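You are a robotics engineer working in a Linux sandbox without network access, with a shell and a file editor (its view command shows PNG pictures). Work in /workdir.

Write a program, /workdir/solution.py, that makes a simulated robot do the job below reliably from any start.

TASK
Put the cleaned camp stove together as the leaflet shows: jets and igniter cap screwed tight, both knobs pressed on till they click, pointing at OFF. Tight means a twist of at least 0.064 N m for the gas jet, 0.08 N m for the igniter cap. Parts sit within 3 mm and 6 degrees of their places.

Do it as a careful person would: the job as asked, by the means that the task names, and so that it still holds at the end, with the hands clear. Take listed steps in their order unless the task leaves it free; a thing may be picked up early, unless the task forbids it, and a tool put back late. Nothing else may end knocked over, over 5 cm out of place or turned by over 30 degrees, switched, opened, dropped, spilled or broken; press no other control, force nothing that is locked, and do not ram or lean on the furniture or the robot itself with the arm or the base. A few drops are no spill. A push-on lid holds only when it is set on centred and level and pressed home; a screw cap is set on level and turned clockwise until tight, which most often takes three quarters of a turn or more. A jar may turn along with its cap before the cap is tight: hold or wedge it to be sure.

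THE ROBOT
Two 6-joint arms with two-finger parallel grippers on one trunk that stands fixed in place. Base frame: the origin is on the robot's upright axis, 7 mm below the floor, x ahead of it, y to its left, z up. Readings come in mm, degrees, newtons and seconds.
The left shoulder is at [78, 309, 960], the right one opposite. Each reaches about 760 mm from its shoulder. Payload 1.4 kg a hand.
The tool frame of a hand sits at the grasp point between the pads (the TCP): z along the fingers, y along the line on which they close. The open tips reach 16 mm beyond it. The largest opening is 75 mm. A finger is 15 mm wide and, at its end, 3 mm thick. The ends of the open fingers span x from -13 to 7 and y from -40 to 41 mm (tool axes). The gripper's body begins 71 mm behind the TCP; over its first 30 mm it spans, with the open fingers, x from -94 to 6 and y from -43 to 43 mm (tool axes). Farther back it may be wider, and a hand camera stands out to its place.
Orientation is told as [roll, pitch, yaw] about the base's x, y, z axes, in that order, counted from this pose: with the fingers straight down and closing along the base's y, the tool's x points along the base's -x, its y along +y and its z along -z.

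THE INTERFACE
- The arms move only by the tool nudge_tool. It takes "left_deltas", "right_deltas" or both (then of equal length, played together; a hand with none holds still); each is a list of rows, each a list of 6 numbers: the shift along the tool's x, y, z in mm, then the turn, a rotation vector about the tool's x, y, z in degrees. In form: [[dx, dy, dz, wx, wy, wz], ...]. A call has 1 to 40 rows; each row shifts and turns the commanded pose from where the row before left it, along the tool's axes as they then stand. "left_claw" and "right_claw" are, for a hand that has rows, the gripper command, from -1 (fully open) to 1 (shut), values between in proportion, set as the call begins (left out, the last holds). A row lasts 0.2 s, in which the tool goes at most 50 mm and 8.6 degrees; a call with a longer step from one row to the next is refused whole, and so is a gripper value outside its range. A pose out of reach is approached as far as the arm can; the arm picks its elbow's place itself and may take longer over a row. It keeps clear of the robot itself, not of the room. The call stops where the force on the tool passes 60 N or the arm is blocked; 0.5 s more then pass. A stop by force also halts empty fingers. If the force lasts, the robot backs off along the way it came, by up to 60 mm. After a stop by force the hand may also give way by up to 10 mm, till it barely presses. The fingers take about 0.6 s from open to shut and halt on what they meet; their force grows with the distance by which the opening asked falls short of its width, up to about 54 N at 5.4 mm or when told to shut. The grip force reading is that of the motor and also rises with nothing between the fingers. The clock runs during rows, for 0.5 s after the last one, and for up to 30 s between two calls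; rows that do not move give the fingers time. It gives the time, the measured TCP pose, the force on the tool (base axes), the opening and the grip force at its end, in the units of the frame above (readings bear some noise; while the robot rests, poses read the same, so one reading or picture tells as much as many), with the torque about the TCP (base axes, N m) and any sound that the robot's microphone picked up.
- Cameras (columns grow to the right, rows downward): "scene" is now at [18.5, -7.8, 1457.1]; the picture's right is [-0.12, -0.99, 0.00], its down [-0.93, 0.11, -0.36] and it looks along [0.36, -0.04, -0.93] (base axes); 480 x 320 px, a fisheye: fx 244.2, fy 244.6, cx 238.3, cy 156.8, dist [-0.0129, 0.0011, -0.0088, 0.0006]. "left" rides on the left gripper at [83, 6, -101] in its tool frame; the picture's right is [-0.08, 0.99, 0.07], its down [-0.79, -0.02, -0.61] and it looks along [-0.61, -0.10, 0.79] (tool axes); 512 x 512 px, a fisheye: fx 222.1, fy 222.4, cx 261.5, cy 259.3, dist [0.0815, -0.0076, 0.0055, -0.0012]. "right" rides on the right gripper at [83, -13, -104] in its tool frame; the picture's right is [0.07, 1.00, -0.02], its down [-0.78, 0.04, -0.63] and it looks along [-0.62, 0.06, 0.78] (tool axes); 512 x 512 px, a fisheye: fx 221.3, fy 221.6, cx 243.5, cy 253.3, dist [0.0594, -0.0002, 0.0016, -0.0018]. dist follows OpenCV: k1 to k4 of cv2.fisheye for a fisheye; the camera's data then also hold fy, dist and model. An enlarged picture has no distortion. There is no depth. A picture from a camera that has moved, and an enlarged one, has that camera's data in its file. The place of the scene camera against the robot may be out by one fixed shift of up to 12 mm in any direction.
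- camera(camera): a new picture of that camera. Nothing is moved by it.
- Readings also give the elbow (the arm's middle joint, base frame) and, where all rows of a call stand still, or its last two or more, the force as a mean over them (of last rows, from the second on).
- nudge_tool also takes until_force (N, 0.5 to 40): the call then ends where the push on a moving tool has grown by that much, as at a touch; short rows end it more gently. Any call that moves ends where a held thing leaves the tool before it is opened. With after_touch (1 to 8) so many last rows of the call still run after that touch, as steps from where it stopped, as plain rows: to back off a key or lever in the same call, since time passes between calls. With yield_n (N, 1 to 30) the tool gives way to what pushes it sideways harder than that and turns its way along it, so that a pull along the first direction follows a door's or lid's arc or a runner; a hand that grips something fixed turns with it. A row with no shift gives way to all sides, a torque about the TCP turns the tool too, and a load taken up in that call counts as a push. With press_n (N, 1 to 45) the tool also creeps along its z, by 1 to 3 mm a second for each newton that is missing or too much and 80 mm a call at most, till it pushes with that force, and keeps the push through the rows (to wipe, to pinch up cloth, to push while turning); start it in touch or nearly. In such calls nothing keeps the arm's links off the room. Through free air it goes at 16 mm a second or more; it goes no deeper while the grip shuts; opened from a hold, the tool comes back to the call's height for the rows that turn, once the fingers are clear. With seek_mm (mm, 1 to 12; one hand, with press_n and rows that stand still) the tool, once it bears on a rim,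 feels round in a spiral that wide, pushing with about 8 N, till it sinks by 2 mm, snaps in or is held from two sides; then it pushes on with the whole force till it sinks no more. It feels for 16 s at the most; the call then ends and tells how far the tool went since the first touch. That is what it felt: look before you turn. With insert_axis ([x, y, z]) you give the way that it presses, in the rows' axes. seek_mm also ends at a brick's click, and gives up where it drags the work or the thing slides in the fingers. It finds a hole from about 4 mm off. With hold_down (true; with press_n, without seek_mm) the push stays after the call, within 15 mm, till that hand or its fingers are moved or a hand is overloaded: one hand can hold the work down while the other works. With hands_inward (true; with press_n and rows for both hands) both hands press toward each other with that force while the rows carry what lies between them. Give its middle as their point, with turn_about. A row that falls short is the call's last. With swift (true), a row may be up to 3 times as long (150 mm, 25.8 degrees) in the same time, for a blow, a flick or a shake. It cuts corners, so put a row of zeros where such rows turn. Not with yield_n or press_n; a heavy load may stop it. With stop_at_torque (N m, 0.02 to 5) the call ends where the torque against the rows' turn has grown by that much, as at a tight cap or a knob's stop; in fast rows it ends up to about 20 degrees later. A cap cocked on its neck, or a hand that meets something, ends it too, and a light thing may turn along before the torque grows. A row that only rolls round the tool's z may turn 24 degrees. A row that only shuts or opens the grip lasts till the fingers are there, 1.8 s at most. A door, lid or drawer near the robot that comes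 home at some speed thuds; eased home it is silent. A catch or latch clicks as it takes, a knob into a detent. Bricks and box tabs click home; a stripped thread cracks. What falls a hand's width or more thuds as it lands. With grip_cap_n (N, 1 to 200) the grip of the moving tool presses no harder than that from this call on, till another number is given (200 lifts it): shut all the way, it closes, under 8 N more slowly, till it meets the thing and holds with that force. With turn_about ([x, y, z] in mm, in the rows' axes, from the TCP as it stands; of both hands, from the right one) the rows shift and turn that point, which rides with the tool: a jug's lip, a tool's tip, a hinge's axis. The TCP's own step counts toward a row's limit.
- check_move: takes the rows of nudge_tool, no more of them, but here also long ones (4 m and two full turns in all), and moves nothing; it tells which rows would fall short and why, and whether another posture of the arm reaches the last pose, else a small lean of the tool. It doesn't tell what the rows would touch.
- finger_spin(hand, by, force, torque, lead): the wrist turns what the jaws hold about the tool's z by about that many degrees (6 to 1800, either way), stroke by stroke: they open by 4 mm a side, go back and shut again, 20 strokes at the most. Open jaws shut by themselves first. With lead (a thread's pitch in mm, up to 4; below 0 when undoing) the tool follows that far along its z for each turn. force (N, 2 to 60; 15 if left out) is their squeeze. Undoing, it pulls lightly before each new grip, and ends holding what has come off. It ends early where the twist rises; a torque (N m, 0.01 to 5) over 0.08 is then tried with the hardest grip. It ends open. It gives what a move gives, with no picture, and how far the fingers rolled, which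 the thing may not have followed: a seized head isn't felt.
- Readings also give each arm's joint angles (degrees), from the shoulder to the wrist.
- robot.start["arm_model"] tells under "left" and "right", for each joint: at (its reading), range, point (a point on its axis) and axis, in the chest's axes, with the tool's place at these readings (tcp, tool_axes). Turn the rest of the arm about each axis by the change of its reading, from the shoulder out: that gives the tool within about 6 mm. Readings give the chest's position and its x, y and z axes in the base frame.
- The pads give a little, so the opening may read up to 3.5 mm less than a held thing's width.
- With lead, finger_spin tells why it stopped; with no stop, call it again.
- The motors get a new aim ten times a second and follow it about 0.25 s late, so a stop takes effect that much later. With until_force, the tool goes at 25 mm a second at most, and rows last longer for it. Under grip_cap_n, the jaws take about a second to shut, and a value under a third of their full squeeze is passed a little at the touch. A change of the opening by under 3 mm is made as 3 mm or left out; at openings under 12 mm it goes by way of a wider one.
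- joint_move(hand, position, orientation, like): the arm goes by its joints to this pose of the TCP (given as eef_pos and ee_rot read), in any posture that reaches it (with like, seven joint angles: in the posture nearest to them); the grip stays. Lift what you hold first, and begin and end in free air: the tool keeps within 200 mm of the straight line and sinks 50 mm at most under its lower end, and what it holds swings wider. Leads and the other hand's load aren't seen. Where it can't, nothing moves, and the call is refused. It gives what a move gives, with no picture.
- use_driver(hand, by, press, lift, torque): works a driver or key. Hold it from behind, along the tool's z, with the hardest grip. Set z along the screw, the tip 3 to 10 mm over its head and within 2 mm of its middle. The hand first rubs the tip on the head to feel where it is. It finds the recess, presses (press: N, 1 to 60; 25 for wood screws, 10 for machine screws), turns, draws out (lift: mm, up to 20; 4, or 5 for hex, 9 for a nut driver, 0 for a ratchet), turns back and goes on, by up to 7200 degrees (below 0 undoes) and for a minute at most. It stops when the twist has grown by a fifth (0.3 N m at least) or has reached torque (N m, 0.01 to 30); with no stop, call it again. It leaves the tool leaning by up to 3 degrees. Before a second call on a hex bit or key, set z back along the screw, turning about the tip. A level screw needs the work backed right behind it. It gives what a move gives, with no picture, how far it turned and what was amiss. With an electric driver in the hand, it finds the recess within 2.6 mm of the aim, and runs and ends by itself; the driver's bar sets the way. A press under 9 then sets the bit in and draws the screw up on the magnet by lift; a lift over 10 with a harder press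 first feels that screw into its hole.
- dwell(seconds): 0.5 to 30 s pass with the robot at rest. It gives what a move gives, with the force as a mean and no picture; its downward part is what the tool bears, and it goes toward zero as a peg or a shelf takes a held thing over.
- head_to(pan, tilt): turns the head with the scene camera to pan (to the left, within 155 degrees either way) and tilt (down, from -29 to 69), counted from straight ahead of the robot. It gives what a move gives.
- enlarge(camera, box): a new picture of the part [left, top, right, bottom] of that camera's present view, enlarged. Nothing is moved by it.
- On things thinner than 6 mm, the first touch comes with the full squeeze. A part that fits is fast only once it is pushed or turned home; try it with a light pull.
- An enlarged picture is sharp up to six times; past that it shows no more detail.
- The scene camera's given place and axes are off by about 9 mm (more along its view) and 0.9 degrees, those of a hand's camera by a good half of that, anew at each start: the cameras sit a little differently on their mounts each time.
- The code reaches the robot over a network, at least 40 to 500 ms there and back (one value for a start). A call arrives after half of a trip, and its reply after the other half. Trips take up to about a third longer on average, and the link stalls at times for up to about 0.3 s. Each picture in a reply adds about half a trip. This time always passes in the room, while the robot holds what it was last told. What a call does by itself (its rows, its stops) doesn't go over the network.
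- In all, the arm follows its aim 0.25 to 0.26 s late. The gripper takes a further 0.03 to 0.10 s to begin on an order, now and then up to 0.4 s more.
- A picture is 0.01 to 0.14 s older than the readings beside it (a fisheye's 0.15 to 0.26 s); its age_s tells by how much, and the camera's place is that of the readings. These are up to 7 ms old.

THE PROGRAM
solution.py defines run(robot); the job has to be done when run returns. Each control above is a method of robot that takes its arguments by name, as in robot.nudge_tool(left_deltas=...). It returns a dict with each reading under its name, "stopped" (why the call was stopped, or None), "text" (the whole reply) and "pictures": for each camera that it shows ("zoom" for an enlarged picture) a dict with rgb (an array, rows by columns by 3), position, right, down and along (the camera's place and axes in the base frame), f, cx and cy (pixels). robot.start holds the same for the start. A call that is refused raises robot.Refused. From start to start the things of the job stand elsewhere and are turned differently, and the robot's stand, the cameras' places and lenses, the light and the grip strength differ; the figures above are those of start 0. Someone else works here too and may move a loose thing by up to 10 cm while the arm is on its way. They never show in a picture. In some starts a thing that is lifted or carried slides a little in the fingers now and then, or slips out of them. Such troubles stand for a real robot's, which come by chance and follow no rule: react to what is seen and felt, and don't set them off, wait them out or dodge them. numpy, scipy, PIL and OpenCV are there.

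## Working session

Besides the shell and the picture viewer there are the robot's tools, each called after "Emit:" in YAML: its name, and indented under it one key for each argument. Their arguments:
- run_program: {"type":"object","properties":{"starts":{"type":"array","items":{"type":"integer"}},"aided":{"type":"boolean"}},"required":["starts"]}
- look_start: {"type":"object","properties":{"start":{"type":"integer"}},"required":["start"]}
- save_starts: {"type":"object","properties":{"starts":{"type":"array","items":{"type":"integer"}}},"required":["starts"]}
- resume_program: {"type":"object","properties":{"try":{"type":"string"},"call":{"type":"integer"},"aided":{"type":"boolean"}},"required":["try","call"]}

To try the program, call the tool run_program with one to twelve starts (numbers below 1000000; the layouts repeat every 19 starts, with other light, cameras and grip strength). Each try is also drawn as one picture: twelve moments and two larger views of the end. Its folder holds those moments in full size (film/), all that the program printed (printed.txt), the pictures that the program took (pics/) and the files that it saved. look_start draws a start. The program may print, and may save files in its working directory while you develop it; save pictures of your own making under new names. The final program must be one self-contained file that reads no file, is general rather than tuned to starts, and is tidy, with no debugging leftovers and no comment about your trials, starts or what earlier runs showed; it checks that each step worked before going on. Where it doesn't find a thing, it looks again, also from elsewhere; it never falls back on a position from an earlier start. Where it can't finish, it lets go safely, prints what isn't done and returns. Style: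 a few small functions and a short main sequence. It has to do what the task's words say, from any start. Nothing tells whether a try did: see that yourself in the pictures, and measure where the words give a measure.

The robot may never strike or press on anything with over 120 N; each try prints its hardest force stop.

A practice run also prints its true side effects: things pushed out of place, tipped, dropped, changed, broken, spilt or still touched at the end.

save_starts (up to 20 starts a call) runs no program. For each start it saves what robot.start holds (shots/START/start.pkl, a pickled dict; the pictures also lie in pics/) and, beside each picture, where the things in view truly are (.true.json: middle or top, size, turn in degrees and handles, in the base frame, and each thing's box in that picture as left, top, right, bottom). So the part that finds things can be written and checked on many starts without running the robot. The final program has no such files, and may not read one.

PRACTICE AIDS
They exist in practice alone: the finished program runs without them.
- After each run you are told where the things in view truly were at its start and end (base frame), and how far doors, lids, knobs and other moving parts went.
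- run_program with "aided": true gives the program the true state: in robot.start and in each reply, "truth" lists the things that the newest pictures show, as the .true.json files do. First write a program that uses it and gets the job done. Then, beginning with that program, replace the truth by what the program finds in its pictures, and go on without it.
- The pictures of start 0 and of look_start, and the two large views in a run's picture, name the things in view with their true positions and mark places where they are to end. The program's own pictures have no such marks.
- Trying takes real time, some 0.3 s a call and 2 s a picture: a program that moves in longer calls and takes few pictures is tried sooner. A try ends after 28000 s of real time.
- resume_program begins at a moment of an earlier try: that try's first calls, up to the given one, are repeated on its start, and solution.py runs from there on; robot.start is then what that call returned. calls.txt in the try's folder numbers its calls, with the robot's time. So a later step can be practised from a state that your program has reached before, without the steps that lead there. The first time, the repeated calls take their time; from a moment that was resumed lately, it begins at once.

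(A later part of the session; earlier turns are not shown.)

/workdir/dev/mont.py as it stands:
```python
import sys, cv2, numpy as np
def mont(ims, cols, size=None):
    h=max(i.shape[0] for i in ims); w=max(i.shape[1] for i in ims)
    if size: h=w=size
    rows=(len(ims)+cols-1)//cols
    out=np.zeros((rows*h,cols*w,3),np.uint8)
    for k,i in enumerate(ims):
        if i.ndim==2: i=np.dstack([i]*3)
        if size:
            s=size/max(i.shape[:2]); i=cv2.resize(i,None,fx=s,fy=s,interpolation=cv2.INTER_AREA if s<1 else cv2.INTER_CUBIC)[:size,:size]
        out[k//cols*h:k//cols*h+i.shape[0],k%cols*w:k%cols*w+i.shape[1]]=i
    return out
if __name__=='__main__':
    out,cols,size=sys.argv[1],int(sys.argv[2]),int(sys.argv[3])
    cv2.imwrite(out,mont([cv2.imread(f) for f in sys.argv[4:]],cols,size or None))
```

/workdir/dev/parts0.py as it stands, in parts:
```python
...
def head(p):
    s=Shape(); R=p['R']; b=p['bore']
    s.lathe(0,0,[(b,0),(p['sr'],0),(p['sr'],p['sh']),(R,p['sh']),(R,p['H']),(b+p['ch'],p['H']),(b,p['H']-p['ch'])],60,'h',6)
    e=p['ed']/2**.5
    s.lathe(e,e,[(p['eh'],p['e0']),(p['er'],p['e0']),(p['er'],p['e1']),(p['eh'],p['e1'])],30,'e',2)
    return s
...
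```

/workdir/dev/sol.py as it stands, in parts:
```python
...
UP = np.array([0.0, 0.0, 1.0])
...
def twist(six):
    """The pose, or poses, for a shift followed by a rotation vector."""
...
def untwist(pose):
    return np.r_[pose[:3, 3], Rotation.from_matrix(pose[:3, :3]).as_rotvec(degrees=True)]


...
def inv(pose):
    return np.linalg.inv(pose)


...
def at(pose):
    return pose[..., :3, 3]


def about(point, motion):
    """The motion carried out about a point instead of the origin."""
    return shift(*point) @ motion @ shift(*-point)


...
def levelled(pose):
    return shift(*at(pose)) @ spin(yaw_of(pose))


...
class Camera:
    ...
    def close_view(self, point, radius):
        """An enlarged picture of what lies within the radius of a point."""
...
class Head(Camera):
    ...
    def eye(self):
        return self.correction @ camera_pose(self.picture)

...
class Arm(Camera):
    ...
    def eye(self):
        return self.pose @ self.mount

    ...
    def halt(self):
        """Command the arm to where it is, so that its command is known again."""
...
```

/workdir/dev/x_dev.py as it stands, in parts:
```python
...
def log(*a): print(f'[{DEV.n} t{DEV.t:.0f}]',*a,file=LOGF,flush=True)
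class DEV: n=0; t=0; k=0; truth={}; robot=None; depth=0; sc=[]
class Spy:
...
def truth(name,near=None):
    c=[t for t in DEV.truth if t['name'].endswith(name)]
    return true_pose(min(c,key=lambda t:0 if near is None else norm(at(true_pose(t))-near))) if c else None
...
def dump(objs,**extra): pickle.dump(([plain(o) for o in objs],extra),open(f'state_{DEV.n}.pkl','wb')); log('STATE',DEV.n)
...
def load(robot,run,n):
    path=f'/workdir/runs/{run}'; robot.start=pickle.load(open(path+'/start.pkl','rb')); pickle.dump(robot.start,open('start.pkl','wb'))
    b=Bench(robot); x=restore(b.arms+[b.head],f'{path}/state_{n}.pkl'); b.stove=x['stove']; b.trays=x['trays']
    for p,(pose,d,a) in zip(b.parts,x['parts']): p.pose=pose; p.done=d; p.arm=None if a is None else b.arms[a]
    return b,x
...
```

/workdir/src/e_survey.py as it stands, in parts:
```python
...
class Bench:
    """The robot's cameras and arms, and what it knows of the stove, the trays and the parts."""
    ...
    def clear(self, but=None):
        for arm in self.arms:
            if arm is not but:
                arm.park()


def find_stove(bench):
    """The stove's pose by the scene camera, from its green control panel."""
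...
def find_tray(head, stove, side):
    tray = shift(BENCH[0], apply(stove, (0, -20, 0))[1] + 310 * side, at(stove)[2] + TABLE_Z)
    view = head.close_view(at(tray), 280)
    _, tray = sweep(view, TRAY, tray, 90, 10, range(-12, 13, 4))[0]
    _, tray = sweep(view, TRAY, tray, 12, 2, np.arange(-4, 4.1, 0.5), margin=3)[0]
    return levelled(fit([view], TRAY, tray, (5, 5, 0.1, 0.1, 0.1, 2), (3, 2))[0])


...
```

```bash
cd /workdir && cat src/f_handle.py
```

```text
# ---------------------------------------------------------------- planning

LEANS = np.arange(0, 45, 5)


@dataclass
class Transfer:
    cost: float
    arm: Arm
    grasp: np.ndarray  # the tool's pose in the part's frame
    turn: np.ndarray  # about the upright, at the goal, as the part's symmetry allows
    spot: np.ndarray = None  # the goal, if it is not the part's home


def strain(arm, poses, openings, points):
    """How awkward each pose of the tool is, with the opening that it needs and the one that it wants.

    The strain is infinite where the pose is out of reach or the hand meets one of the points.
    """
    angles, miss = arm.solve(poses, margin=3)
    slack = np.minimum(angles - arm.offsets - arm.low, arm.high + arm.offsets - angles)
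    costs = 4 * np.exp(-slack / (6, 6, 18, 6, 6, 6)).sum(axis=1) + (angles[:, 5] / 70) ** 2
    costs += np.where(miss < 0.5, tilt_of(poses @ FINGERS_DOWN) / 25, np.inf)
    points = points[norm(points - at(poses[0]), axis=1) < 190]
    for i in np.flatnonzero(miss < 0.5):
        needed, wanted = (arm.clearance(poses[i], opening, points) for opening in openings)
        costs[i] += 12 * np.exp(-needed / 2.5) + 6.5 * np.exp(-max(wanted, 0) / 2.5) if needed > -2 else np.inf
    return costs


def easiest_reach(arms, point, openings, obstacles, yaws=range(0, 360, 10), leans=LEANS):
    """The arm and the pose with which the fingertips get to a point most easily."""
    poses = np.array([hand_pose(point, yaw, lean) for lean in leans for yaw in yaws])
    costs = np.array([strain(arm, poses, openings, obstacles) for arm in arms])
    if costs.min() == np.inf:
        raise Trouble("a place is out of reach")
    arm, pose = np.unravel_index(costs.argmin(), costs.shape)
    return arms[arm], poses[pose]


@lru_cache(None)
def grasps(part):
    """The ways to hold a part: the tool's pose in the part's frame for each lean and yaw."""
    yaws = range(0, 360, 90 if part.period == 90 else 10)
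    return np.array([[spin(yaw) @ hand_pose(part.grip_point, 0, lean) for yaw in yaws] for lean in LEANS])


def grasp_costs(bench, part, pose, play):
    """The strain of holding the part at a pose, by arm, lean and yaw, with the fingers opening by so much play."""
    points = bench.obstacles(but=part)
    if part.kind == "burner head":
        points = np.r_[points, apply(pose, part.shape.skin)]
    if part.kind != "pan support":
        points = points[norm((points - at(pose))[:, :2], axis=1) > part.radius + 1]
    poses, openings = (pose @ grasps(part)).reshape(-1, 4, 4), (part.grip_width + 4, part.grip_width + play)
    return np.reshape([strain(arm, poses, openings, points) for arm in bench.arms], (2, len(LEANS), -1))


def best_transfer(bench, part, taking, putting, spot=None):
    """The arm and the grasp that are easiest at both ends."""
    costs = taking[..., None] + putting[..., None, :]
    if part.period == 360:
        costs[..., np.eye(costs.shape[-1]) == 0] = np.inf
    arm, lean, take, put = np.unravel_index(costs.argmin(), costs.shape)
    turn = spin(360 * (put - take) / costs.shape[-1])
    return Transfer(costs.min(), bench.arms[arm], grasps(part)[lean, take], turn, spot)


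def free_spot(bench, part, yaw, arms):
    """A roomy place on a tray or the stove, handy for the arms, where the part can stand at this yaw."""
    on_tray = list(product(range(-150, 151, 10), range(-100, 101, 10), [TRAY_Z - TABLE_Z]))
    on_stove = list(product(range(-135, 136, 10), [PANEL_Y], [0]))
    spots = np.concatenate([apply(tray, on_tray) for tray in bench.trays])
    obstacles = bench.obstacles(but=part)
    obstacles = obstacles[obstacles[:, 2] > bench.floor(obstacles) + 1, :2]
    outline = apply(spin(yaw), part.shape.skin[::1 + len(part.shape.skin) // 150])
    if part.kind != "pan support":
        spots, outline = np.r_[spots, apply(bench.stove, on_stove)], np.r_[outline, outline[::4] / 3]
    room = KDTree(obstacles).query((spots[:, None] + outline)[..., :2], distance_upper_bound=20)[0].min(axis=1)
    stretch = np.max([np.abs(arm.span(spots) - 400) for arm in arms], axis=0)
    return shift(*spots[(60 * np.exp(-room / 5) + stretch / 20).argmin()]) @ spin(yaw)


def plan_transfer(bench, part, detour):
    """The part's next transfer: home, or to a stopover for a new grasp or the other hand, if that is worth a detour."""
    taking = grasp_costs(bench, part, part.pose, 14)
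    putting = grasp_costs(bench, part, bench.stove @ part.home, 9)
    if part.screwed:
        putting = np.max([np.roll(putting, steps, axis=2) for steps in range(5)], axis=0)
    choices = [best_transfer(bench, part, taking, putting)]
    if choices[0].cost > putting.min() + 2 + detour:
        for yaw, arms in product(range(0, part.period or 1, 30), ([bench.nearer_arm(at(part.pose))], bench.arms)):
            spot = free_spot(bench, part, yaw, arms)
            there = grasp_costs(bench, part, spot, 14)
            first = best_transfer(bench, part, taking, there, spot)
            first.cost = np.hypot(first.cost, best_transfer(bench, part, there, putting).cost) + detour
            choices.append(first)
    best = min(choices, key=lambda choice: choice.cost)
    log("PLAN", part.name, best.arm.name, round(choices[0].cost, 1), round(best.cost, 1), tool_numbers(part.pose @ best.grasp).round(), "HOME" if best.spot is None else "STOPOVER", tool_numbers((bench.stove @ part.home if best.spot is None else best.spot) @ best.turn @ best.grasp).round())
    if best.cost == np.inf:
        raise Trouble(f"no grasp brings the {part.name} to its place")
    return best


# ---------------------------------------------------------------- handling

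FOUND = 0.45  # the least share of a part's outline that counts as seeing it
THREAD = 3 * 360
TIGHT = 0.13  # N m as read: the twist asked for and the wrist's own friction


def travel(bench, arm, goal, hanging=0, **options):
    """Go up, across and down to a pose, with what hangs so far under the fingertips clear of everything."""
    level = bench.obstacles()[:, 2].max() + 1.5 * hanging + 36
    up, over = (shift(0, 0, max(0, level - at(pose)[2])) @ pose for pose in (arm.pose, goal))
    arm.move(up, up, over, over, goal, rest=1, **options)
    if norm(at(goal) - at(arm.pose)) > 25:
        raise Trouble(f"the {arm.name} hand is held up on its way")


def trace_part(view, part, pose, doubt):
    """The part's pose in a view, expected within so many mm of a pose and looked for farther off if need be."""
    middle, blurs = apply(pose, (0, 0, part.height / 2)), np.array([5, 3, 2, 1, 0.5, 0.25])
    near, score = hunt([view], part.shape, pose, (doubt, doubt, doubt, 1, 1, 4), blurs[blurs <= doubt], middle, 5)
    if score < 0.6:
        far, far_score = hunt([view], part.shape, pose, (9, 9, 7, 5, 5, 6), blurs, middle, 16)
        if far_score > max(score, FOUND) + 0.08:
            return far
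    if score < FOUND:
        raise Trouble(f"the {part.name} is not where it was expected")
    return near


def sight(bench, part, pose, doubt=3):
    """Set the part's pose by the hand camera."""
    view = part.arm.close_view(apply(pose, (0, 0, part.height / 2)), 1.6 * part.radius + 12 + 2 * doubt)
    view.blockers += bench.things(but=part)
    part.pose = trace_part(view, part, pose, doubt)


def trace_stove(bench, views, pivot):
    """Set the stove's pose by views of a hand camera."""
    for spread, tries in (((4, 4, 4, 0.4, 0.4, 0.8), 1), ((12, 12, 8, 1, 1, 4), 10)):
        blurs = [blur for blur in (12, 8, 4, 2, 1, 0.5, 0.25) if blur <= spread[0]]
        stove, score = hunt(views, STOVE, levelled(bench.stove), spread, blurs, pivot, tries)
        if score > 0.6:
            break
    if score < 0.5:
        raise Trouble("the stove is not where it was expected")
    bench.stove = stove


def inspect(bench, part, pose):
    """Set the poses of the stove and of a part over it from the same pictures."""
    middle = apply(pose, (0, 0, part.height / 4))
    views = [part.arm.wide_view(), part.arm.close_view(middle, 1.3 * part.radius + 24)]
    for view in views:
        view.blockers += [*bench.placed(but=part), (part.shape, pose)]
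    trace_stove(bench, views, middle)
    views[1].blockers[1:] = bench.things(but=part)
    part.pose = trace_part(views[1], part, pose, 3)


def misplacement(bench, part):
    """How far the part is from its home: aside, above, and in degrees of tilt or turn."""
    pose = inv(bench.stove @ part.home) @ part.pose
    turn = wrap(yaw_of(pose), part.period) if part.period else 0
    return norm(at(pose)[:2]), at(pose)[2], np.hypot(turn, tilt_of(pose))


def pick(bench, part, arm, grasp):
    """Take the part and lift it."""
    part.arm, above = arm, part.height - part.grip_point[2]
    bench.clear(but=arm)
    travel(bench, arm, shift(0, 0, above + 20) @ part.pose @ grasp, opening=75)
    sight(bench, part, part.pose, doubt=7)
    aim, miss, obstacles = levelled(part.pose) @ grasp, np.zeros(3), bench.obstacles(but=part)
    play = max(range(6, 15, 2), key=lambda play: min(play / 2, arm.clearance(aim, part.grip_width + play, obstacles) + 2))
    arm.move(shift(0, 0, above + 5) @ aim, step=8, opening=part.grip_width + play, rest=1)
    for _ in range(6):
        arm.move(shift(0, 0, 5 + 1.6 * max(0, -miss[2])) @ aim, aim, step=5, rest=1)
        sight(bench, part, levelled(part.pose))
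        miss = at(levelled(part.pose) @ grasp) - at(arm.pose)
        log("seen", part.name, error(part, part.pose), "to go", miss)
        if norm(miss) < 2.6:
            break
        aim = shift(*0.6 * miss) @ aim
    if norm(miss) > 5:
        raise Trouble(f"the fingers do not get round the {part.name}")
    arm.follow([], rest=3, opening=0)
    held, arm.weight = inv(arm.pose) @ part.pose, part.weight
    arm.move(shift(0, 0, 20) @ arm.pose, step=10, rest=1)
    if not arm.holds(part):
        raise Trouble(f"the {part.name} is not in the hand")
    if part.weight:
        arm.weigh()
    sight(bench, part, arm.pose @ held)
    log("held", arm.opening, error(part, part.pose), "vs plan", untwist(grasp @ inv(arm.pose) @ part.pose))


def carry(bench, part, goal):
    """Take the held part to a pose."""
    held = inv(part.arm.pose) @ part.pose
    try:
        travel(bench, part.arm, goal @ inv(held), part.grip_point[2], step=30)
    finally:
        part.pose = part.arm.pose @ held


def lower(part, goal, height):
    """Bring the held part down on a pose from so high above it, and press it on lightly."""
    arm = part.arm
    held, lag = inv(arm.pose) @ part.pose, 0.9 * np.clip(arm.aim - arm.angles, -3, 3)
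    path = arm.route([shift(0, 0, height) @ goal @ inv(held), goal @ inv(held)], step=4, angles=arm.angles) + lag
    arm.follow([*path, *np.linspace(path[-1], arm.pushing(path[-1], -3 * UP), 4)[1:]], rest=1)
    part.pose = arm.pose @ held


def let_go(part):
    part.arm.release(part.grip_width + 9, part.height - part.grip_point[2] + 14)


def set_down(bench, part, spot):
    carry(bench, part, shift(0, 0, 12) @ spot)
    lower(part, spot, 6)
    part.pose = levelled(part.pose)
    part.pose[2, 3] = spot[2, 3]
    let_go(part)


def seat(bench, part, turn):
    """Set the held part on its home, lifting and correcting until it has dropped in."""
    arm, target, bias = part.arm, shift(0, 0, part.rest) @ part.home @ turn, np.zeros(3)
    clear = part.entry - part.rest + 4
    carry(bench, part, bench.stove @ shift(0, 0, clear + 6) @ target)
    for attempt in range(10):
        inspect(bench, part, part.pose)
        log("hover", rel(bench, part, turn))
        lower(part, shift(*bias) @ bench.stove @ target, clear)
        inspect(bench, part, part.pose)
        log("lowered", rel(bench, part, turn), ft(arm))
        aside, above, askew = misplacement(bench, part)
        play = min(1.5 + 0.15 * attempt, 2.2) if part.kind == "burner cap" else 2.6
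        if aside < play and above < max(part.rest + 1.7, 3) and askew < 3:
            return
        bias += (at(bench.stove @ target) - at(part.pose)) * (0.4, 0.4, 0)
        held = inv(arm.pose) @ part.pose
        arm.move(shift(0, 0, 6) @ arm.pose, *(shift(*bias) @ bench.stove @ shift(0, 0, clear + extra) @ target @ inv(held)
                                              for extra in (14, 6)), step=10, rest=1)
        part.pose = arm.pose @ held
    raise Trouble(f"the {part.name} does not drop into its place")


def widest_stroke(bench, part):
    """Joint angles along the longest clockwise swing of the hand about the part."""
    home = bench.stove @ part.home
    free = grasp_costs(bench, part, home, 8)[bench.arms.index(part.arm)] < 10
    runs = [(np.roll(row[::-1], first + 1).argmin(), -lean, first)
            for lean, row in enumerate(free) for first in range(len(row))]
    length, lean, first = max(runs)
    if length < 4:
        raise Trouble(f"there is no room to turn the {part.name}")
    spare = max(0, length - 19) // 2
    return part.arm.solve(home @ grasps(part)[-lean, first - np.arange(spare, length - spare)])[0]


def regrip(part, stroke):
    """Open the fingers, swing back to the start of the stroke, and give the rows in which they shut again."""
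    arm = part.arm
    here = np.abs(stroke[:, 5] - arm.angles[5]).argmin()
    onto = arm.route([arm.forward(stroke[here])], angles=arm.angles)
    arm.follow([arm.angles] * 2 + [*onto, *stroke[:here:2][::-1]], opening=part.grip_width + 8, swift=True)
    return [arm.aim] * 3


def resists(part, path):
    """Whether the held part withstands a tight twist as the hand goes along a path."""
    twists = []
    for angles in path:
        part.arm.follow([angles], rest=2)
        twists.append(part.arm.reading("moment")[2] * part.arm.holds(part))
    log("twist", np.array(twists), ft(part.arm))
    return np.percentile(twists, 70) > TIGHT


def screw(bench, part):
    """Turn the held part clockwise in strokes until it is down and tight. The squeeze limits the twist."""
    arm = part.arm
    start = arm.route([about(at(part.pose), spin(-yaw)) @ arm.pose for yaw in range(5, 41, 5)], angles=arm.angles)
    arm.follow(arm.pushing(start, -3 * UP))
    stroke = widest_stroke(bench, part)
    swing = 10 * (len(stroke) - 1)
    log("stroke", len(stroke), tool_numbers(arm.forward(stroke[0])), tool_numbers(arm.forward(stroke[-1])))
    for turned in range(30, 2 * THREAD, swing):
        wait, squeeze = regrip(part, stroke), 32 if turned < THREAD + swing else FULL_SQUEEZE
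        with suppress(Trouble):
            if turned >= THREAD:
                arm.follow(wait, opening=0, squeeze=squeeze)
                if resists(part, np.linspace(stroke[0], stroke[3], 6)[1:]):
                    inspect(bench, part, bench.stove @ part.home)
                    log("tight", turned, rel(bench, part))
                    if misplacement(bench, part)[1] < 1:
                        return
                arm.follow(stroke[4:], swift=True)
            else:
                arm.follow([*wait, *stroke[1:]], opening=0, squeeze=squeeze, swift=True)
            log("turn", turned, ft(arm))
    raise Trouble(f"the {part.name} does not get tight")


def press_on(bench, part):
    """Press the knob down with the shut fingertips until it is heard to click."""
    arm, top = easiest_reach([part.arm], apply(part.pose, part.height * UP), (0, 0), bench.obstacles(but=part))
    arm.move(shift(0, 0, 14) @ top, shift(0, 0, 7) @ top, step=7, opening=0, rest=3)
    try:
        for _ in range(5):
            arm.move(shift(0, 0, 7) @ top, top, step=4, rest=1)
            miss = at(top) - at(arm.pose)
            log("on top", miss)
            if norm(miss[:2]) < 2:
                break
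        touch = arm.aim
        for force in range(12, 61, 8):
            arm.glide(arm.pushing(touch, -force * UP), 4, rest=1)
            if any(sound in str(arm.reply.get("heard")) for sound in ("snap", "click")):
                log("snap at", force, ft(arm))
                return
        raise Trouble(f"the {part.name} does not click")
    finally:
        arm.glide(arm.solve(top, arm.angles)[0], 5)
        arm.move(shift(0, 0, 16) @ top, step=8, rest=1, opening=45)
```

```bash
cd /workdir && cat src/g_job.py dev/x_dev.py dev/x_a.py dev/x_b.py dev/tools.py dev/build.py dev/sub.py dev/L dev/M
```

```text
# ----------------------------------------------------------------- the job

REACH = 620  # the farthest from a shoulder's upright axis that a hand can work


def pull_stove(bench, way):
    """Draw the stove along by the well of its nearer burner."""
    x, _, bore, _, _ = min(BURNERS.values(), key=lambda burner: apply(bench.stove, (burner[0], 0, 0))[0])
    well, opening = apply(bench.stove, (x, 0, 0)), 2 * bore + 22
    arm, pose = easiest_reach(bench.arms, well, (opening - 8, opening), bench.obstacles())
    grasp = inv(bench.stove) @ pose
    log("PULL", arm.name, tool_numbers(pose), way)
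    travel(bench, arm, shift(0, 0, 35) @ pose, opening=opening)
    trace_stove(bench, [arm.wide_view()], well)
    arm.move(shift(0, 0, 28) @ bench.stove @ grasp, bench.stove @ grasp, step=5)
    arm.glide(arm.pushing(arm.aim, -6 * UP), 3)
    arm.follow([], rest=3, opening=0)
    arm.shove(way, down=6)
    arm.release(opening, 35)


def push_stove(bench, way):
    """Push the stove along with the fingertips against its near end."""
    middle = apply(bench.stove, (0, -25, -24))
    to_end = 165 / abs(unit(way) @ bench.stove[:3, 0])
    yaws = bearing(way) + np.arange(-10, 11, 5)
    arm, pose = easiest_reach(bench.arms, middle - (to_end + 25) * unit(way), (30, 30), bench.obstacles(), yaws, (40, 45))
    log("PUSH", arm.name, tool_numbers(pose), way)
    travel(bench, arm, pose, opening=30)
    arm.move(shift(*20 * unit(way)) @ pose, step=5)
    arm.shove(way, down=0)
    arm.move(shift(*-25 * unit(way)) @ arm.pose, step=10)


def bring_within_reach(bench):
    """Draw the stove towards the robot, just so far that a hand can work at each of its places."""
    for _ in range(3):
        homes = np.array([at(bench.stove @ part.home) for part in bench.parts if part.screwed])
        pull = next(pull for pull in range(0, 400, 4)
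                    if np.min([arm.span(homes - (pull, 0, 0)) for arm in bench.arms], axis=0).max() < REACH)
        if pull <= 8:
            return
        pull_stove(bench, np.array([-pull - 4.0, 0, 0]))
        survey(bench)
    raise Trouble("the stove does not come within reach")


def return_stove(bench, place):
    """Push the stove back to where it stood."""
    for _ in range(3):
        survey(bench)
        way = (place - at(bench.stove)) * (1, 1, 0)
        if norm(way) < 30:
            return
        push_stove(bench, way)
    raise Trouble("the stove is not back in its place")


def install(bench, part):
    """Take a part from where it stands, put it on, fasten it and check how it sits."""
    for detour in (2, 20, np.inf):
        transfer = plan_transfer(bench, part, detour)
        pick(bench, part, transfer.arm, transfer.grasp)
        if transfer.spot is None:
            break
        set_down(bench, part, transfer.spot @ transfer.turn)
    seat(bench, part, transfer.turn)
    if part.screwed:
        screw(bench, part)
    let_go(part)
    inspect(bench, part, bench.stove @ part.home)
    if part.kind == "gas knob" and misplacement(bench, part)[2] < 4:
        press_on(bench, part)
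        inspect(bench, part, bench.stove @ part.home)
    aside, above, askew = misplacement(bench, part)
    log("LEFT", part.name, rel(bench, part))
    if np.hypot(aside, max(above, 0)) > 2.6 or askew >= 4:
        raise Trouble(f"the {part.name} sits badly")


def put_back(bench, part):
    """Empty the hand safely."""
    if part.arm is None:
        return
    if part.arm.holds(part) and part.arm.reading("finger_force") > 15:
        with suppress(Trouble):
            set_down(bench, part, free_spot(bench, part, yaw_of(part.pose), [part.arm]))
    let_go(part)


def assemble(bench):
    for part in sorted(bench.parts, key=lambda part: (list(KINDS).index(part.kind), -at(bench.stove @ part.home)[0])):
        if part.done: continue
        for tries_left in reversed(range(4)):
            save(bench)
            try:
                install(bench, part)
                part.done = True
                break
            except Trouble as trouble:
                log("TROUBLE", trouble)
                put_back(bench, part)
                if not tries_left:
                    raise
                survey(bench)


def run(robot):
    bench = Bench(robot)
    try:
        for arm in bench.arms:
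            arm.halt()
        survey(bench)
        place = at(bench.stove)
        for arm in bench.arms:
            calibrate(arm, bench.stove)
        bring_within_reach(bench)
        sort_twins(bench)
        assemble(bench)
        return_stove(bench, place)
    except (Trouble, robot.Refused) as trouble:
        undone = ", ".join(part.name for part in bench.parts if not part.done)
        print(f"Stopped because {trouble}. Not put on: {undone or 'nothing'}.")
        with suppress(Trouble, robot.Refused):
            bench.clear()
# ---- development harness
import pickle,sys,os,time,json
np.set_printoptions(precision=2,suppress=True,linewidth=200)
LOGF=open('log.txt','w'); os.makedirs('dbg',exist_ok=True)
def log(*a): print(f'[{DEV.n} t{DEV.t:.0f}]',*a,file=LOGF,flush=True)
class DEV: n=0; t=0; k=0; truth={}; robot=None; depth=0; sc=[]
class Spy:
    def __init__(s,robot): s.r=robot; s.start=robot.start; s.Refused=robot.Refused; DEV.robot=s
    def __getattr__(s,name):
        f=getattr(s.r,name)
        def g(**kw):
            try: r=f(**kw)
            except s.Refused as e: log('REFUSED',name,str(e)[:300]); raise
            DEV.n+=1; DEV.t=r.get('time_s',DEV.t)
            if r.get('truth'): DEV.truth=r['truth']
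            if name not in('camera','enlarge'):
                extra=[l for l in r['text'].split('\n') if l and not l.startswith(('time_s','left_','right_','chest','head pan','left joints','right joints','stops so far'))]
                if extra: log('  TEXT',name,' / '.join(extra)[:400])
            return r
        return g
def true_pose(t):
    n=t['name']; P=shift(t['centre'][0],t['centre'][1],t['foot_top_z'][0])@spin(t['yaw'])
    if n=='camp stove': return P@shift(0,18.3,50)
    if 'head' in n: return P@shift(-3.5,-3.5,0)
    return P
def truth(name,near=None):
    c=[t for t in DEV.truth if t['name'].endswith(name)]
    return true_pose(min(c,key=lambda t:0 if near is None else norm(at(true_pose(t))-near))) if c else None
def draw(view,items,col=(255,0,255)):
    img=np.uint8(np.clip(view.rgb,0,255))[...,::-1].copy()
    for shape,pose in items:
        p,w=shape.outline(apply(inv(pose),at(view.pose))); P=apply(pose,p); W=w@pose[:3,:3].T
        ok=view.covers(view.project(P))&~view.blocked(P); P,W=P[ok],W[ok]
        uv=view.project(P); t=unit(view.project(P+.05*W)-uv)*1.0
        for u,d in zip(uv,t): cv2.line(img,tuple(np.round((u-d)*16).astype(int)),tuple(np.round((u+d)*16).astype(int)),col,1,cv2.LINE_AA,4)
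    return img
def spied(f):
    def g(views,shape,pose,*a,**k):
        DEV.depth+=1
        try: P,sc=f(views,shape,pose,*a,**k)
        finally: DEV.depth-=1
        if not DEV.depth:
            DEV.k+=1; DEV.sc.append(sc); who=sys._getframe(1).f_code.co_name
            log(f'  fit#{DEV.k}',who,f'{sc:.2f}',untwist(about(-at(pose),P@inv(pose))))
            for i,v in enumerate(views):
                im=draw(v,[(shape,P)]); cv2.putText(im,f'{DEV.k} c{DEV.n} {who} {sc:.2f}',(4,16),0,.55,(0,255,255),2); cv2.imwrite(f'dbg/{DEV.k:04d}_{i}.jpg',im)
        return P,sc
    return g
fit=spied(fit); hunt=spied(hunt)
def plain(o): return {k:v for k,v in vars(o).items() if isinstance(v,(np.ndarray,float,int,bool,dict)) or v is None}
def dump(objs,**extra): pickle.dump(([plain(o) for o in objs],extra),open(f'state_{DEV.n}.pkl','wb')); log('STATE',DEV.n)
def restore(objs,path):
    d,extra=pickle.load(open(path,'rb')); DEV.n=int(path.split('_')[-1][:-4])
    for o,x in zip(objs,d): vars(o).update(x)
    return extra
def error(part,pose):
    T=truth(part.kind,at(pose))
    if T is None: return None
    e=np.r_[at(pose)-at(T),wrap(yaw_of(pose)-yaw_of(T),part.period) if part.period else 0,tilt_of(pose)]
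    return e.round(1)
def save(bench,**extra): dump(bench.arms+[bench.head],stove=bench.stove,trays=bench.trays,parts=[(p.pose,p.done,p.arm and bench.arms.index(p.arm)) for p in bench.parts],**extra)
def load(robot,run,n):
    path=f'/workdir/runs/{run}'; robot.start=pickle.load(open(path+'/start.pkl','rb')); pickle.dump(robot.start,open('start.pkl','wb'))
    b=Bench(robot); x=restore(b.arms+[b.head],f'{path}/state_{n}.pkl'); b.stove=x['stove']; b.trays=x['trays']
    for p,(pose,d,a) in zip(b.parts,x['parts']): p.pose=pose; p.done=d; p.arm=None if a is None else b.arms[a]
    return b,x
def anchor(b,stove):
    T=truth('camp stove')
    if T is None: return stove
    b.head.correction=T@inv(stove)@b.head.correction; return T
def quiet(f):
    def g(*a,**k):
        DEV.depth+=1
        try: return f(*a,**k)
        finally: DEV.depth-=1
    return g
spot=quiet(spot)
def rel(b,p,turn=np.eye(4)):
    T=truth(p.kind,at(p.pose)); S=truth('camp stove')
    g=untwist(inv(b.stove@p.home)@p.pose@inv(turn))
    return f'gap {g.round(1)} true {untwist(inv(S@p.home)@T).round(1)[[0,1,2,5]] if T is not None and S is not None else None} sc {np.array(DEV.sc[-2:])}'
def ft(a): return f"F {a.reading('force')} M {a.reading('moment')} lag {(a.sent-a.read).round(2)} open {a.opening} ff {a.reading('finger_force')}"
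_run=run
def run(robot):
    pickle.dump(robot.start,open('start.pkl','wb')); _run(Spy(robot))
def run(robot):
    pickle.dump(robot.start,open('start.pkl','wb'))
    robot=Spy(robot); b=Bench(robot)
    for a in b.arms: a.halt()
    survey(b); place=at(b.stove)
    for a in b.arms: calibrate(a,b.stove)
    save(b)
    bring_within_reach(b); log('stove at',untwist(b.stove),untwist(truth('camp stove')))
    a=b.arms[1]; z=at(b.stove)[2]
    near=apply(b.stove,[(165,-30,-45),(-165,-30,-45)]); near=near[near[:,0].argmin()]
    b.head.close_view(near,200)
    travel(b,a,hand_pose(near+(-60,-30,20),20,45),opening=75); a.wide_view()
    return_stove(b,place); log('stove at',untwist(b.stove),untwist(truth('camp stove')))
import sys,pickle,glob,time
sys.path.insert(0,'/workdir/dev')
import build
exec(compile(build.source(),'sol','exec'))
from mont import mont
np.set_printoptions(precision=2,suppress=True,linewidth=180)
def draw(view,items,scale=1,col=(255,0,255),img=None):
    if img is None: img=cv2.resize(np.uint8(np.clip(view.rgb,0,255)),None,fx=scale,fy=scale,interpolation=cv2.INTER_CUBIC)[...,::-1].copy()
    for shape,pose in items:
        p,w=shape.outline(apply(inv(pose),at(view.pose))); P=apply(pose,p); W=w@pose[:3,:3].T
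        ok=view.covers(view.project(P))&~view.blocked(P); P,W=P[ok],W[ok]
        uv=view.project(P); t=unit(view.project(P+.05*W)-uv)*1.0
        for u,d in zip((uv+.5)*scale-.5,t):
            cv2.line(img,tuple(np.round((u-d)*16).astype(int)),tuple(np.round((u+d)*16).astype(int)),col,1,cv2.LINE_AA,4)
    return img
def true_pose(t):
    n=t['name']; P=shift(t['centre'][0],t['centre'][1],t['foot_top_z'][0])@spin(t['yaw'])
    if n=='camp stove': return P@shift(0,18.3,50)
    if 'head' in n: return P@shift(-3.5,-3.5,0)
    return P
import json
def loadpic(f):
    d=json.load(open(f[:-4]+'.json')); d['rgb']=cv2.imread(f)[...,::-1]; return d
def fake(start):
    class R: pass
    R.start=pickle.load(open(f'/workdir/shots/{start}/start.pkl','rb')); return R
import glob,sys
def source(): return '\n\n'.join(open(f).read() for f in sorted(glob.glob('/workdir/src/*.py')))
if __name__=='__main__':
    s=source(); open('/workdir/dev/sol.py','w').write(s)
    for f in sys.argv[1:]: s+='\n\n'+open(f'/workdir/dev/{f}.py').read()
    open('/workdir/solution.py','w').write(s); compile(s,'solution.py','exec')
def sub(f,a,b):
    s=open(f).read(); assert s.count(a)>=1,(f,a); open(f,'w').write(s.replace(a,b,1))
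def cut(f,a,z,b):
    s=open(f).read(); i=s.index(a); j=s.index(z,i+1) if z else len(s); open(f,'w').write(s[:i]+b+s[j:])
A,B,C,D,E,F,G=[f'/workdir/src/{n}.py' for n in('a_geometry','b_shapes','c_vision','d_arm','e_survey','f_handle','g_job')]
#!/bin/bash
# log of newest run (or given)
d=${1:+runs/$1}; d=${d:-$(ls -d runs/* | tail -1)}; grep -v 'fit#' $d/log.txt | cut -c1-260; cat $d/printed.txt | tail -8
#!/bin/bash
# M run cols size n_i ...
r=$1; c=$2; s=$3; shift 3; f=""; for k in "$@"; do n=${k%_*}; i=0; [[ $k == *_* ]] && i=${k#*_}; f="$f runs/$r/dbg/$(printf %04d $n)_$i.jpg"; done; python3 dev/mont.py /tmp/m.png $c $s $f
```

```bash
cd /workdir && ls runs | tail -12; ls runs/025_start2/pics | head -40; python3 dev/mont.py /tmp/m.png 4 500 runs/025_start2/pics/012_zoom.png runs/025_start2/pics/013_zoom.png runs/025_start10/pics/010_zoom.png runs/025_start10/pics/011_zoom.png runs/024_start26/pics/012_zoom.png runs/024_start26/pics/013_zoom.png runs/024_start3/pics/010_zoom.png runs/024_start3/pics/011_zoom.png
```

```text
019_start11
020_start11
021_start11
022_start11
023_start11
023_start7
024_start26
024_start3
025_start10
025_start2
026_start10
026_start2
000_left.json
000_left.png
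000_right.json
000_right.png
000_scene.json
000_scene.png
007_scene.json
007_scene.png
008_zoom.json
008_zoom.png
009_zoom.json
009_zoom.png
010_zoom.json
010_zoom.png
011_zoom.json
011_zoom.png
012_zoom.json
012_zoom.png
013_zoom.json
013_zoom.png
016_scene.json
016_scene.png
017_zoom.json
017_zoom.png
018_zoom.json
018_zoom.png
019_zoom.json
019_zoom.png
020_zoom.json
020_zoom.png
023_scene.json
023_scene.png
024_zoom.json
024_zoom.png
025_zoom.json
025_zoom.png
026_zoom.json
026_zoom.png
027_zoom.json
027_zoom.png
```

View /tmp/m.png

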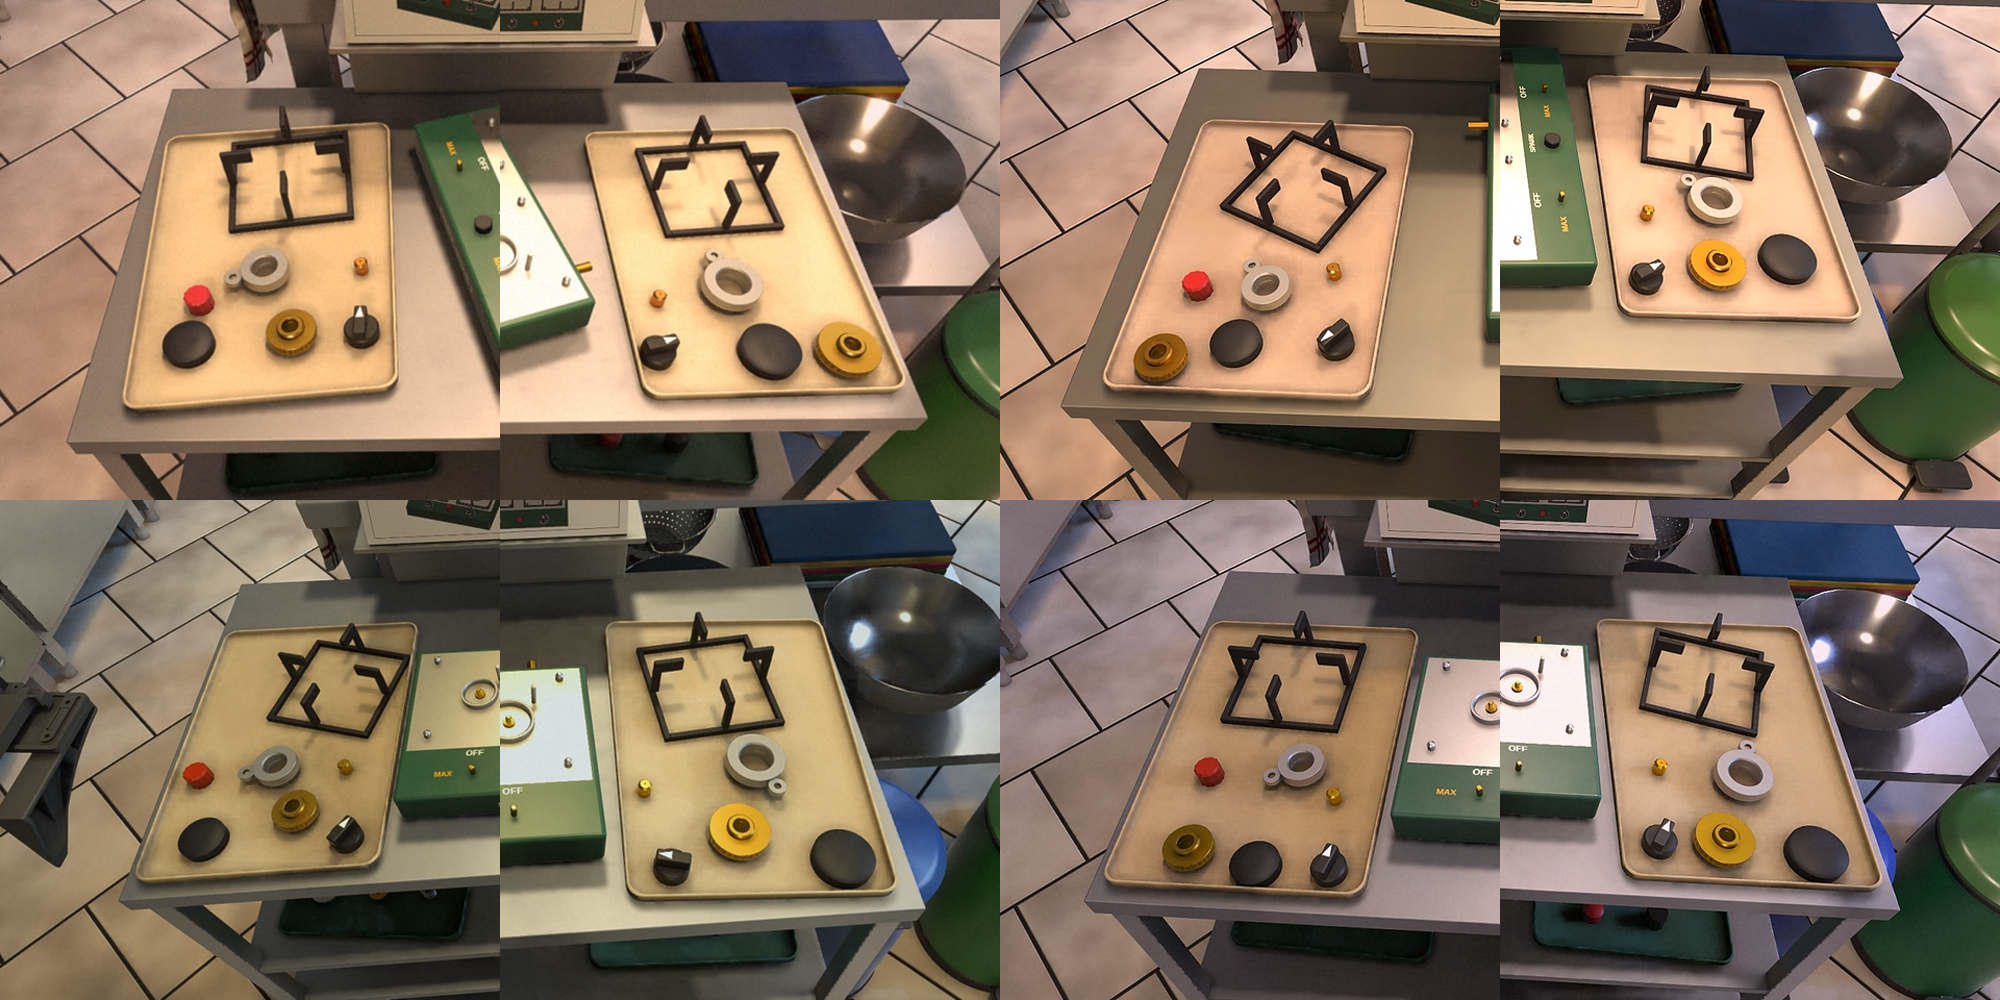

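```bash
cd /workdir && ls runs; cat dev/t_scene.py | head -40; cat dev/x_scene.py; ls shots/2 shots/2/pics; python3 -c "
import json;d=json.load(open('shots/2/pics/000_scene.true.json'));print(str(d)[:1500])"
```

```text
002_start1
003_start0
004_start19
005_start19
006_start11
007_start5
008_start30
009_start2
009_start4
009_start7
010_start11
010_start2
011_start11
012_start11
013_start11
014_start2
015_start11
015_start2
015_start7
016_start11
016_start3
016_start7
017_start11
018_start11
019_start11
020_start11
021_start11
022_start11
023_start11
023_start7
024_start26
024_start3
025_start10
025_start2
026_start10
026_start2
from tools import *
class FakeHead:
    def __init__(s,P): s.P=list(P)
    def close_view(s,*a): p=s.P.pop(0); s.last=View(p,camera_pose(p)); return s.last
ims=[]
for f in sorted(glob.glob('/workdir/runs/*/scene.pkl')):
    d=pickle.load(open(f,'rb')); h=FakeHead(d['P']); t=time.time()
    S,sc=find_stove(h); T=true_pose(d['truth'][0])
    print(f.split('/')[-2],round(sc,2),untwist(inv(T)@S),round(time.time()-t,1))
    ims.append(draw(h.last,[(STOVE,S)],1.3))
cv2.imwrite('/tmp/m.png',mont(ims,3))
import pickle
def run(robot):
    arms=[Arm(robot,n) for n in('left','right')]
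    for a,s in zip(arms,(1,-1)):
        if abs(at(a.pose)[1])<380: a.move(hand_pose(np.array([250,s*480,990]),0,0))
    head=Head(robot); head.face(0,52); P=[]
    head.view=lambda p:P.append(p)
    head.close_view(BENCH,420)
    truth=robot.camera(camera='scene')['truth']
    st=np.array([t for t in truth if t['name']=='camp stove'][0]['centre'])
    head.close_view(st,250)
    for s in(1,-1): head.close_view(np.array([560,st[1]+s*310,760]),260)
    pickle.dump(dict(P=P,truth=truth,wide=head.picture),open('scene.pkl','wb'))
shots/2:
pics
start.pkl

shots/2/pics:
000_left.json
000_left.png
000_left.true.json
000_right.json
000_right.png
000_right.true.json
000_scene.json
000_scene.png
000_scene.true.json
{'time_s': 0.0, 'things': [{'name': 'camp stove', 'centre': [641.0, -65.0, 781.0], 'size': [330.0, 233.0, 76.0], 'yaw': -162.0, 'tilt': 0, 'foot_top_z': [743.0, 819.0], 'box': [131, 148, 226, 237]}, {'name': 'small burner head', 'centre': [584.0, 240.0, 759.0], 'size': [55.0, 55.0, 21.0], 'yaw': 65.0, 'tilt': 0, 'foot_top_z': [748.0, 769.0], 'box': [99, 221, 117, 238]}, {'name': 'small flame ring', 'centre': [514.0, 200.0, 759.0], 'size': [47.0, 47.0, 22.0], 'yaw': -112.0, 'tilt': 0, 'foot_top_z': [748.0, 770.0], 'box': [114, 234, 130, 250]}, {'name': 'small burner cap', 'centre': [504.0, 296.0, 756.0], 'size': [47.0, 47.0, 16.0], 'yaw': -90.0, 'tilt': 0, 'foot_top_z': [748.0, 764.0], 'box': [92, 246, 108, 263]}, {'name': 'pan support', 'centre': [717.0, 229.0, 775.0], 'size': [130.0, 130.0, 54.0], 'yaw': 98.0, 'tilt': 0, 'foot_top_z': [748.0, 802.0], 'box': [87, 183, 127, 225]}, {'name': 'large burner head', 'centre': [558.0, -351.0, 759.0], 'size': [64.0, 64.0, 21.0], 'yaw': -29.0, 'tilt': 0, 'foot_top_z': [748.0, 769.0], 'box': [246, 166, 263, 180]}, {'name': 'large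 flame ring', 'centre': [479.0, -447.0, 759.0], 'size': [58.0, 58.0, 22.0], 'yaw': 29.0, 'tilt': 0, 'foot_top_z': [748.0, 770.0], 'box': [278, 170, 294, 184]}, {'name': 'large burner cap', 'centre': [480.0, -373.0, 756.0], 'size': [58.0, 58.0, 16.0], 'yaw': -5.0, 'tilt': 0, 'foot_top_z': [748.0, 764.0], 'box': [262, 178, 278, 193]}, {'name': 'pan support', 'centre': [696.0, -362.0, 775.0], 'size': [130.0, 130.0,
```

```bash
cd /workdir && cat > dev/x_s.py <<'E'
def run(robot):
    robot=Spy(robot); b=Bench(robot); P=[]
    for a in b.arms: a.halt()
    b.clear()
    v=b.head.view
    b.head.view=lambda p:(P.append(p),v(p))[1]
    stove=find_stove(b); T=truth('camp stove'); log('stove err',untwist(inv(T)@stove))
    upright = twist([0, 0, 0, *np.degrees(np.cross(stove[:3, 2], UP))])
    b.head.correction = about(at(b.head.eye()), upright)
    b.stove=stove=levelled(b.head.correction@stove)
    b.trays=[find_tray(b.head,stove,s) for s in (1,-1)]
    for t in b.trays: b.head.close_view(at(t),240)
    pickle.dump(dict(P=P,truth=DEV.truth,corr=b.head.correction,stove=stove,trays=b.trays),open('scene2.pkl','wb'))
E
python3 dev/build.py x_dev x_s
```

```text
(no output)
```

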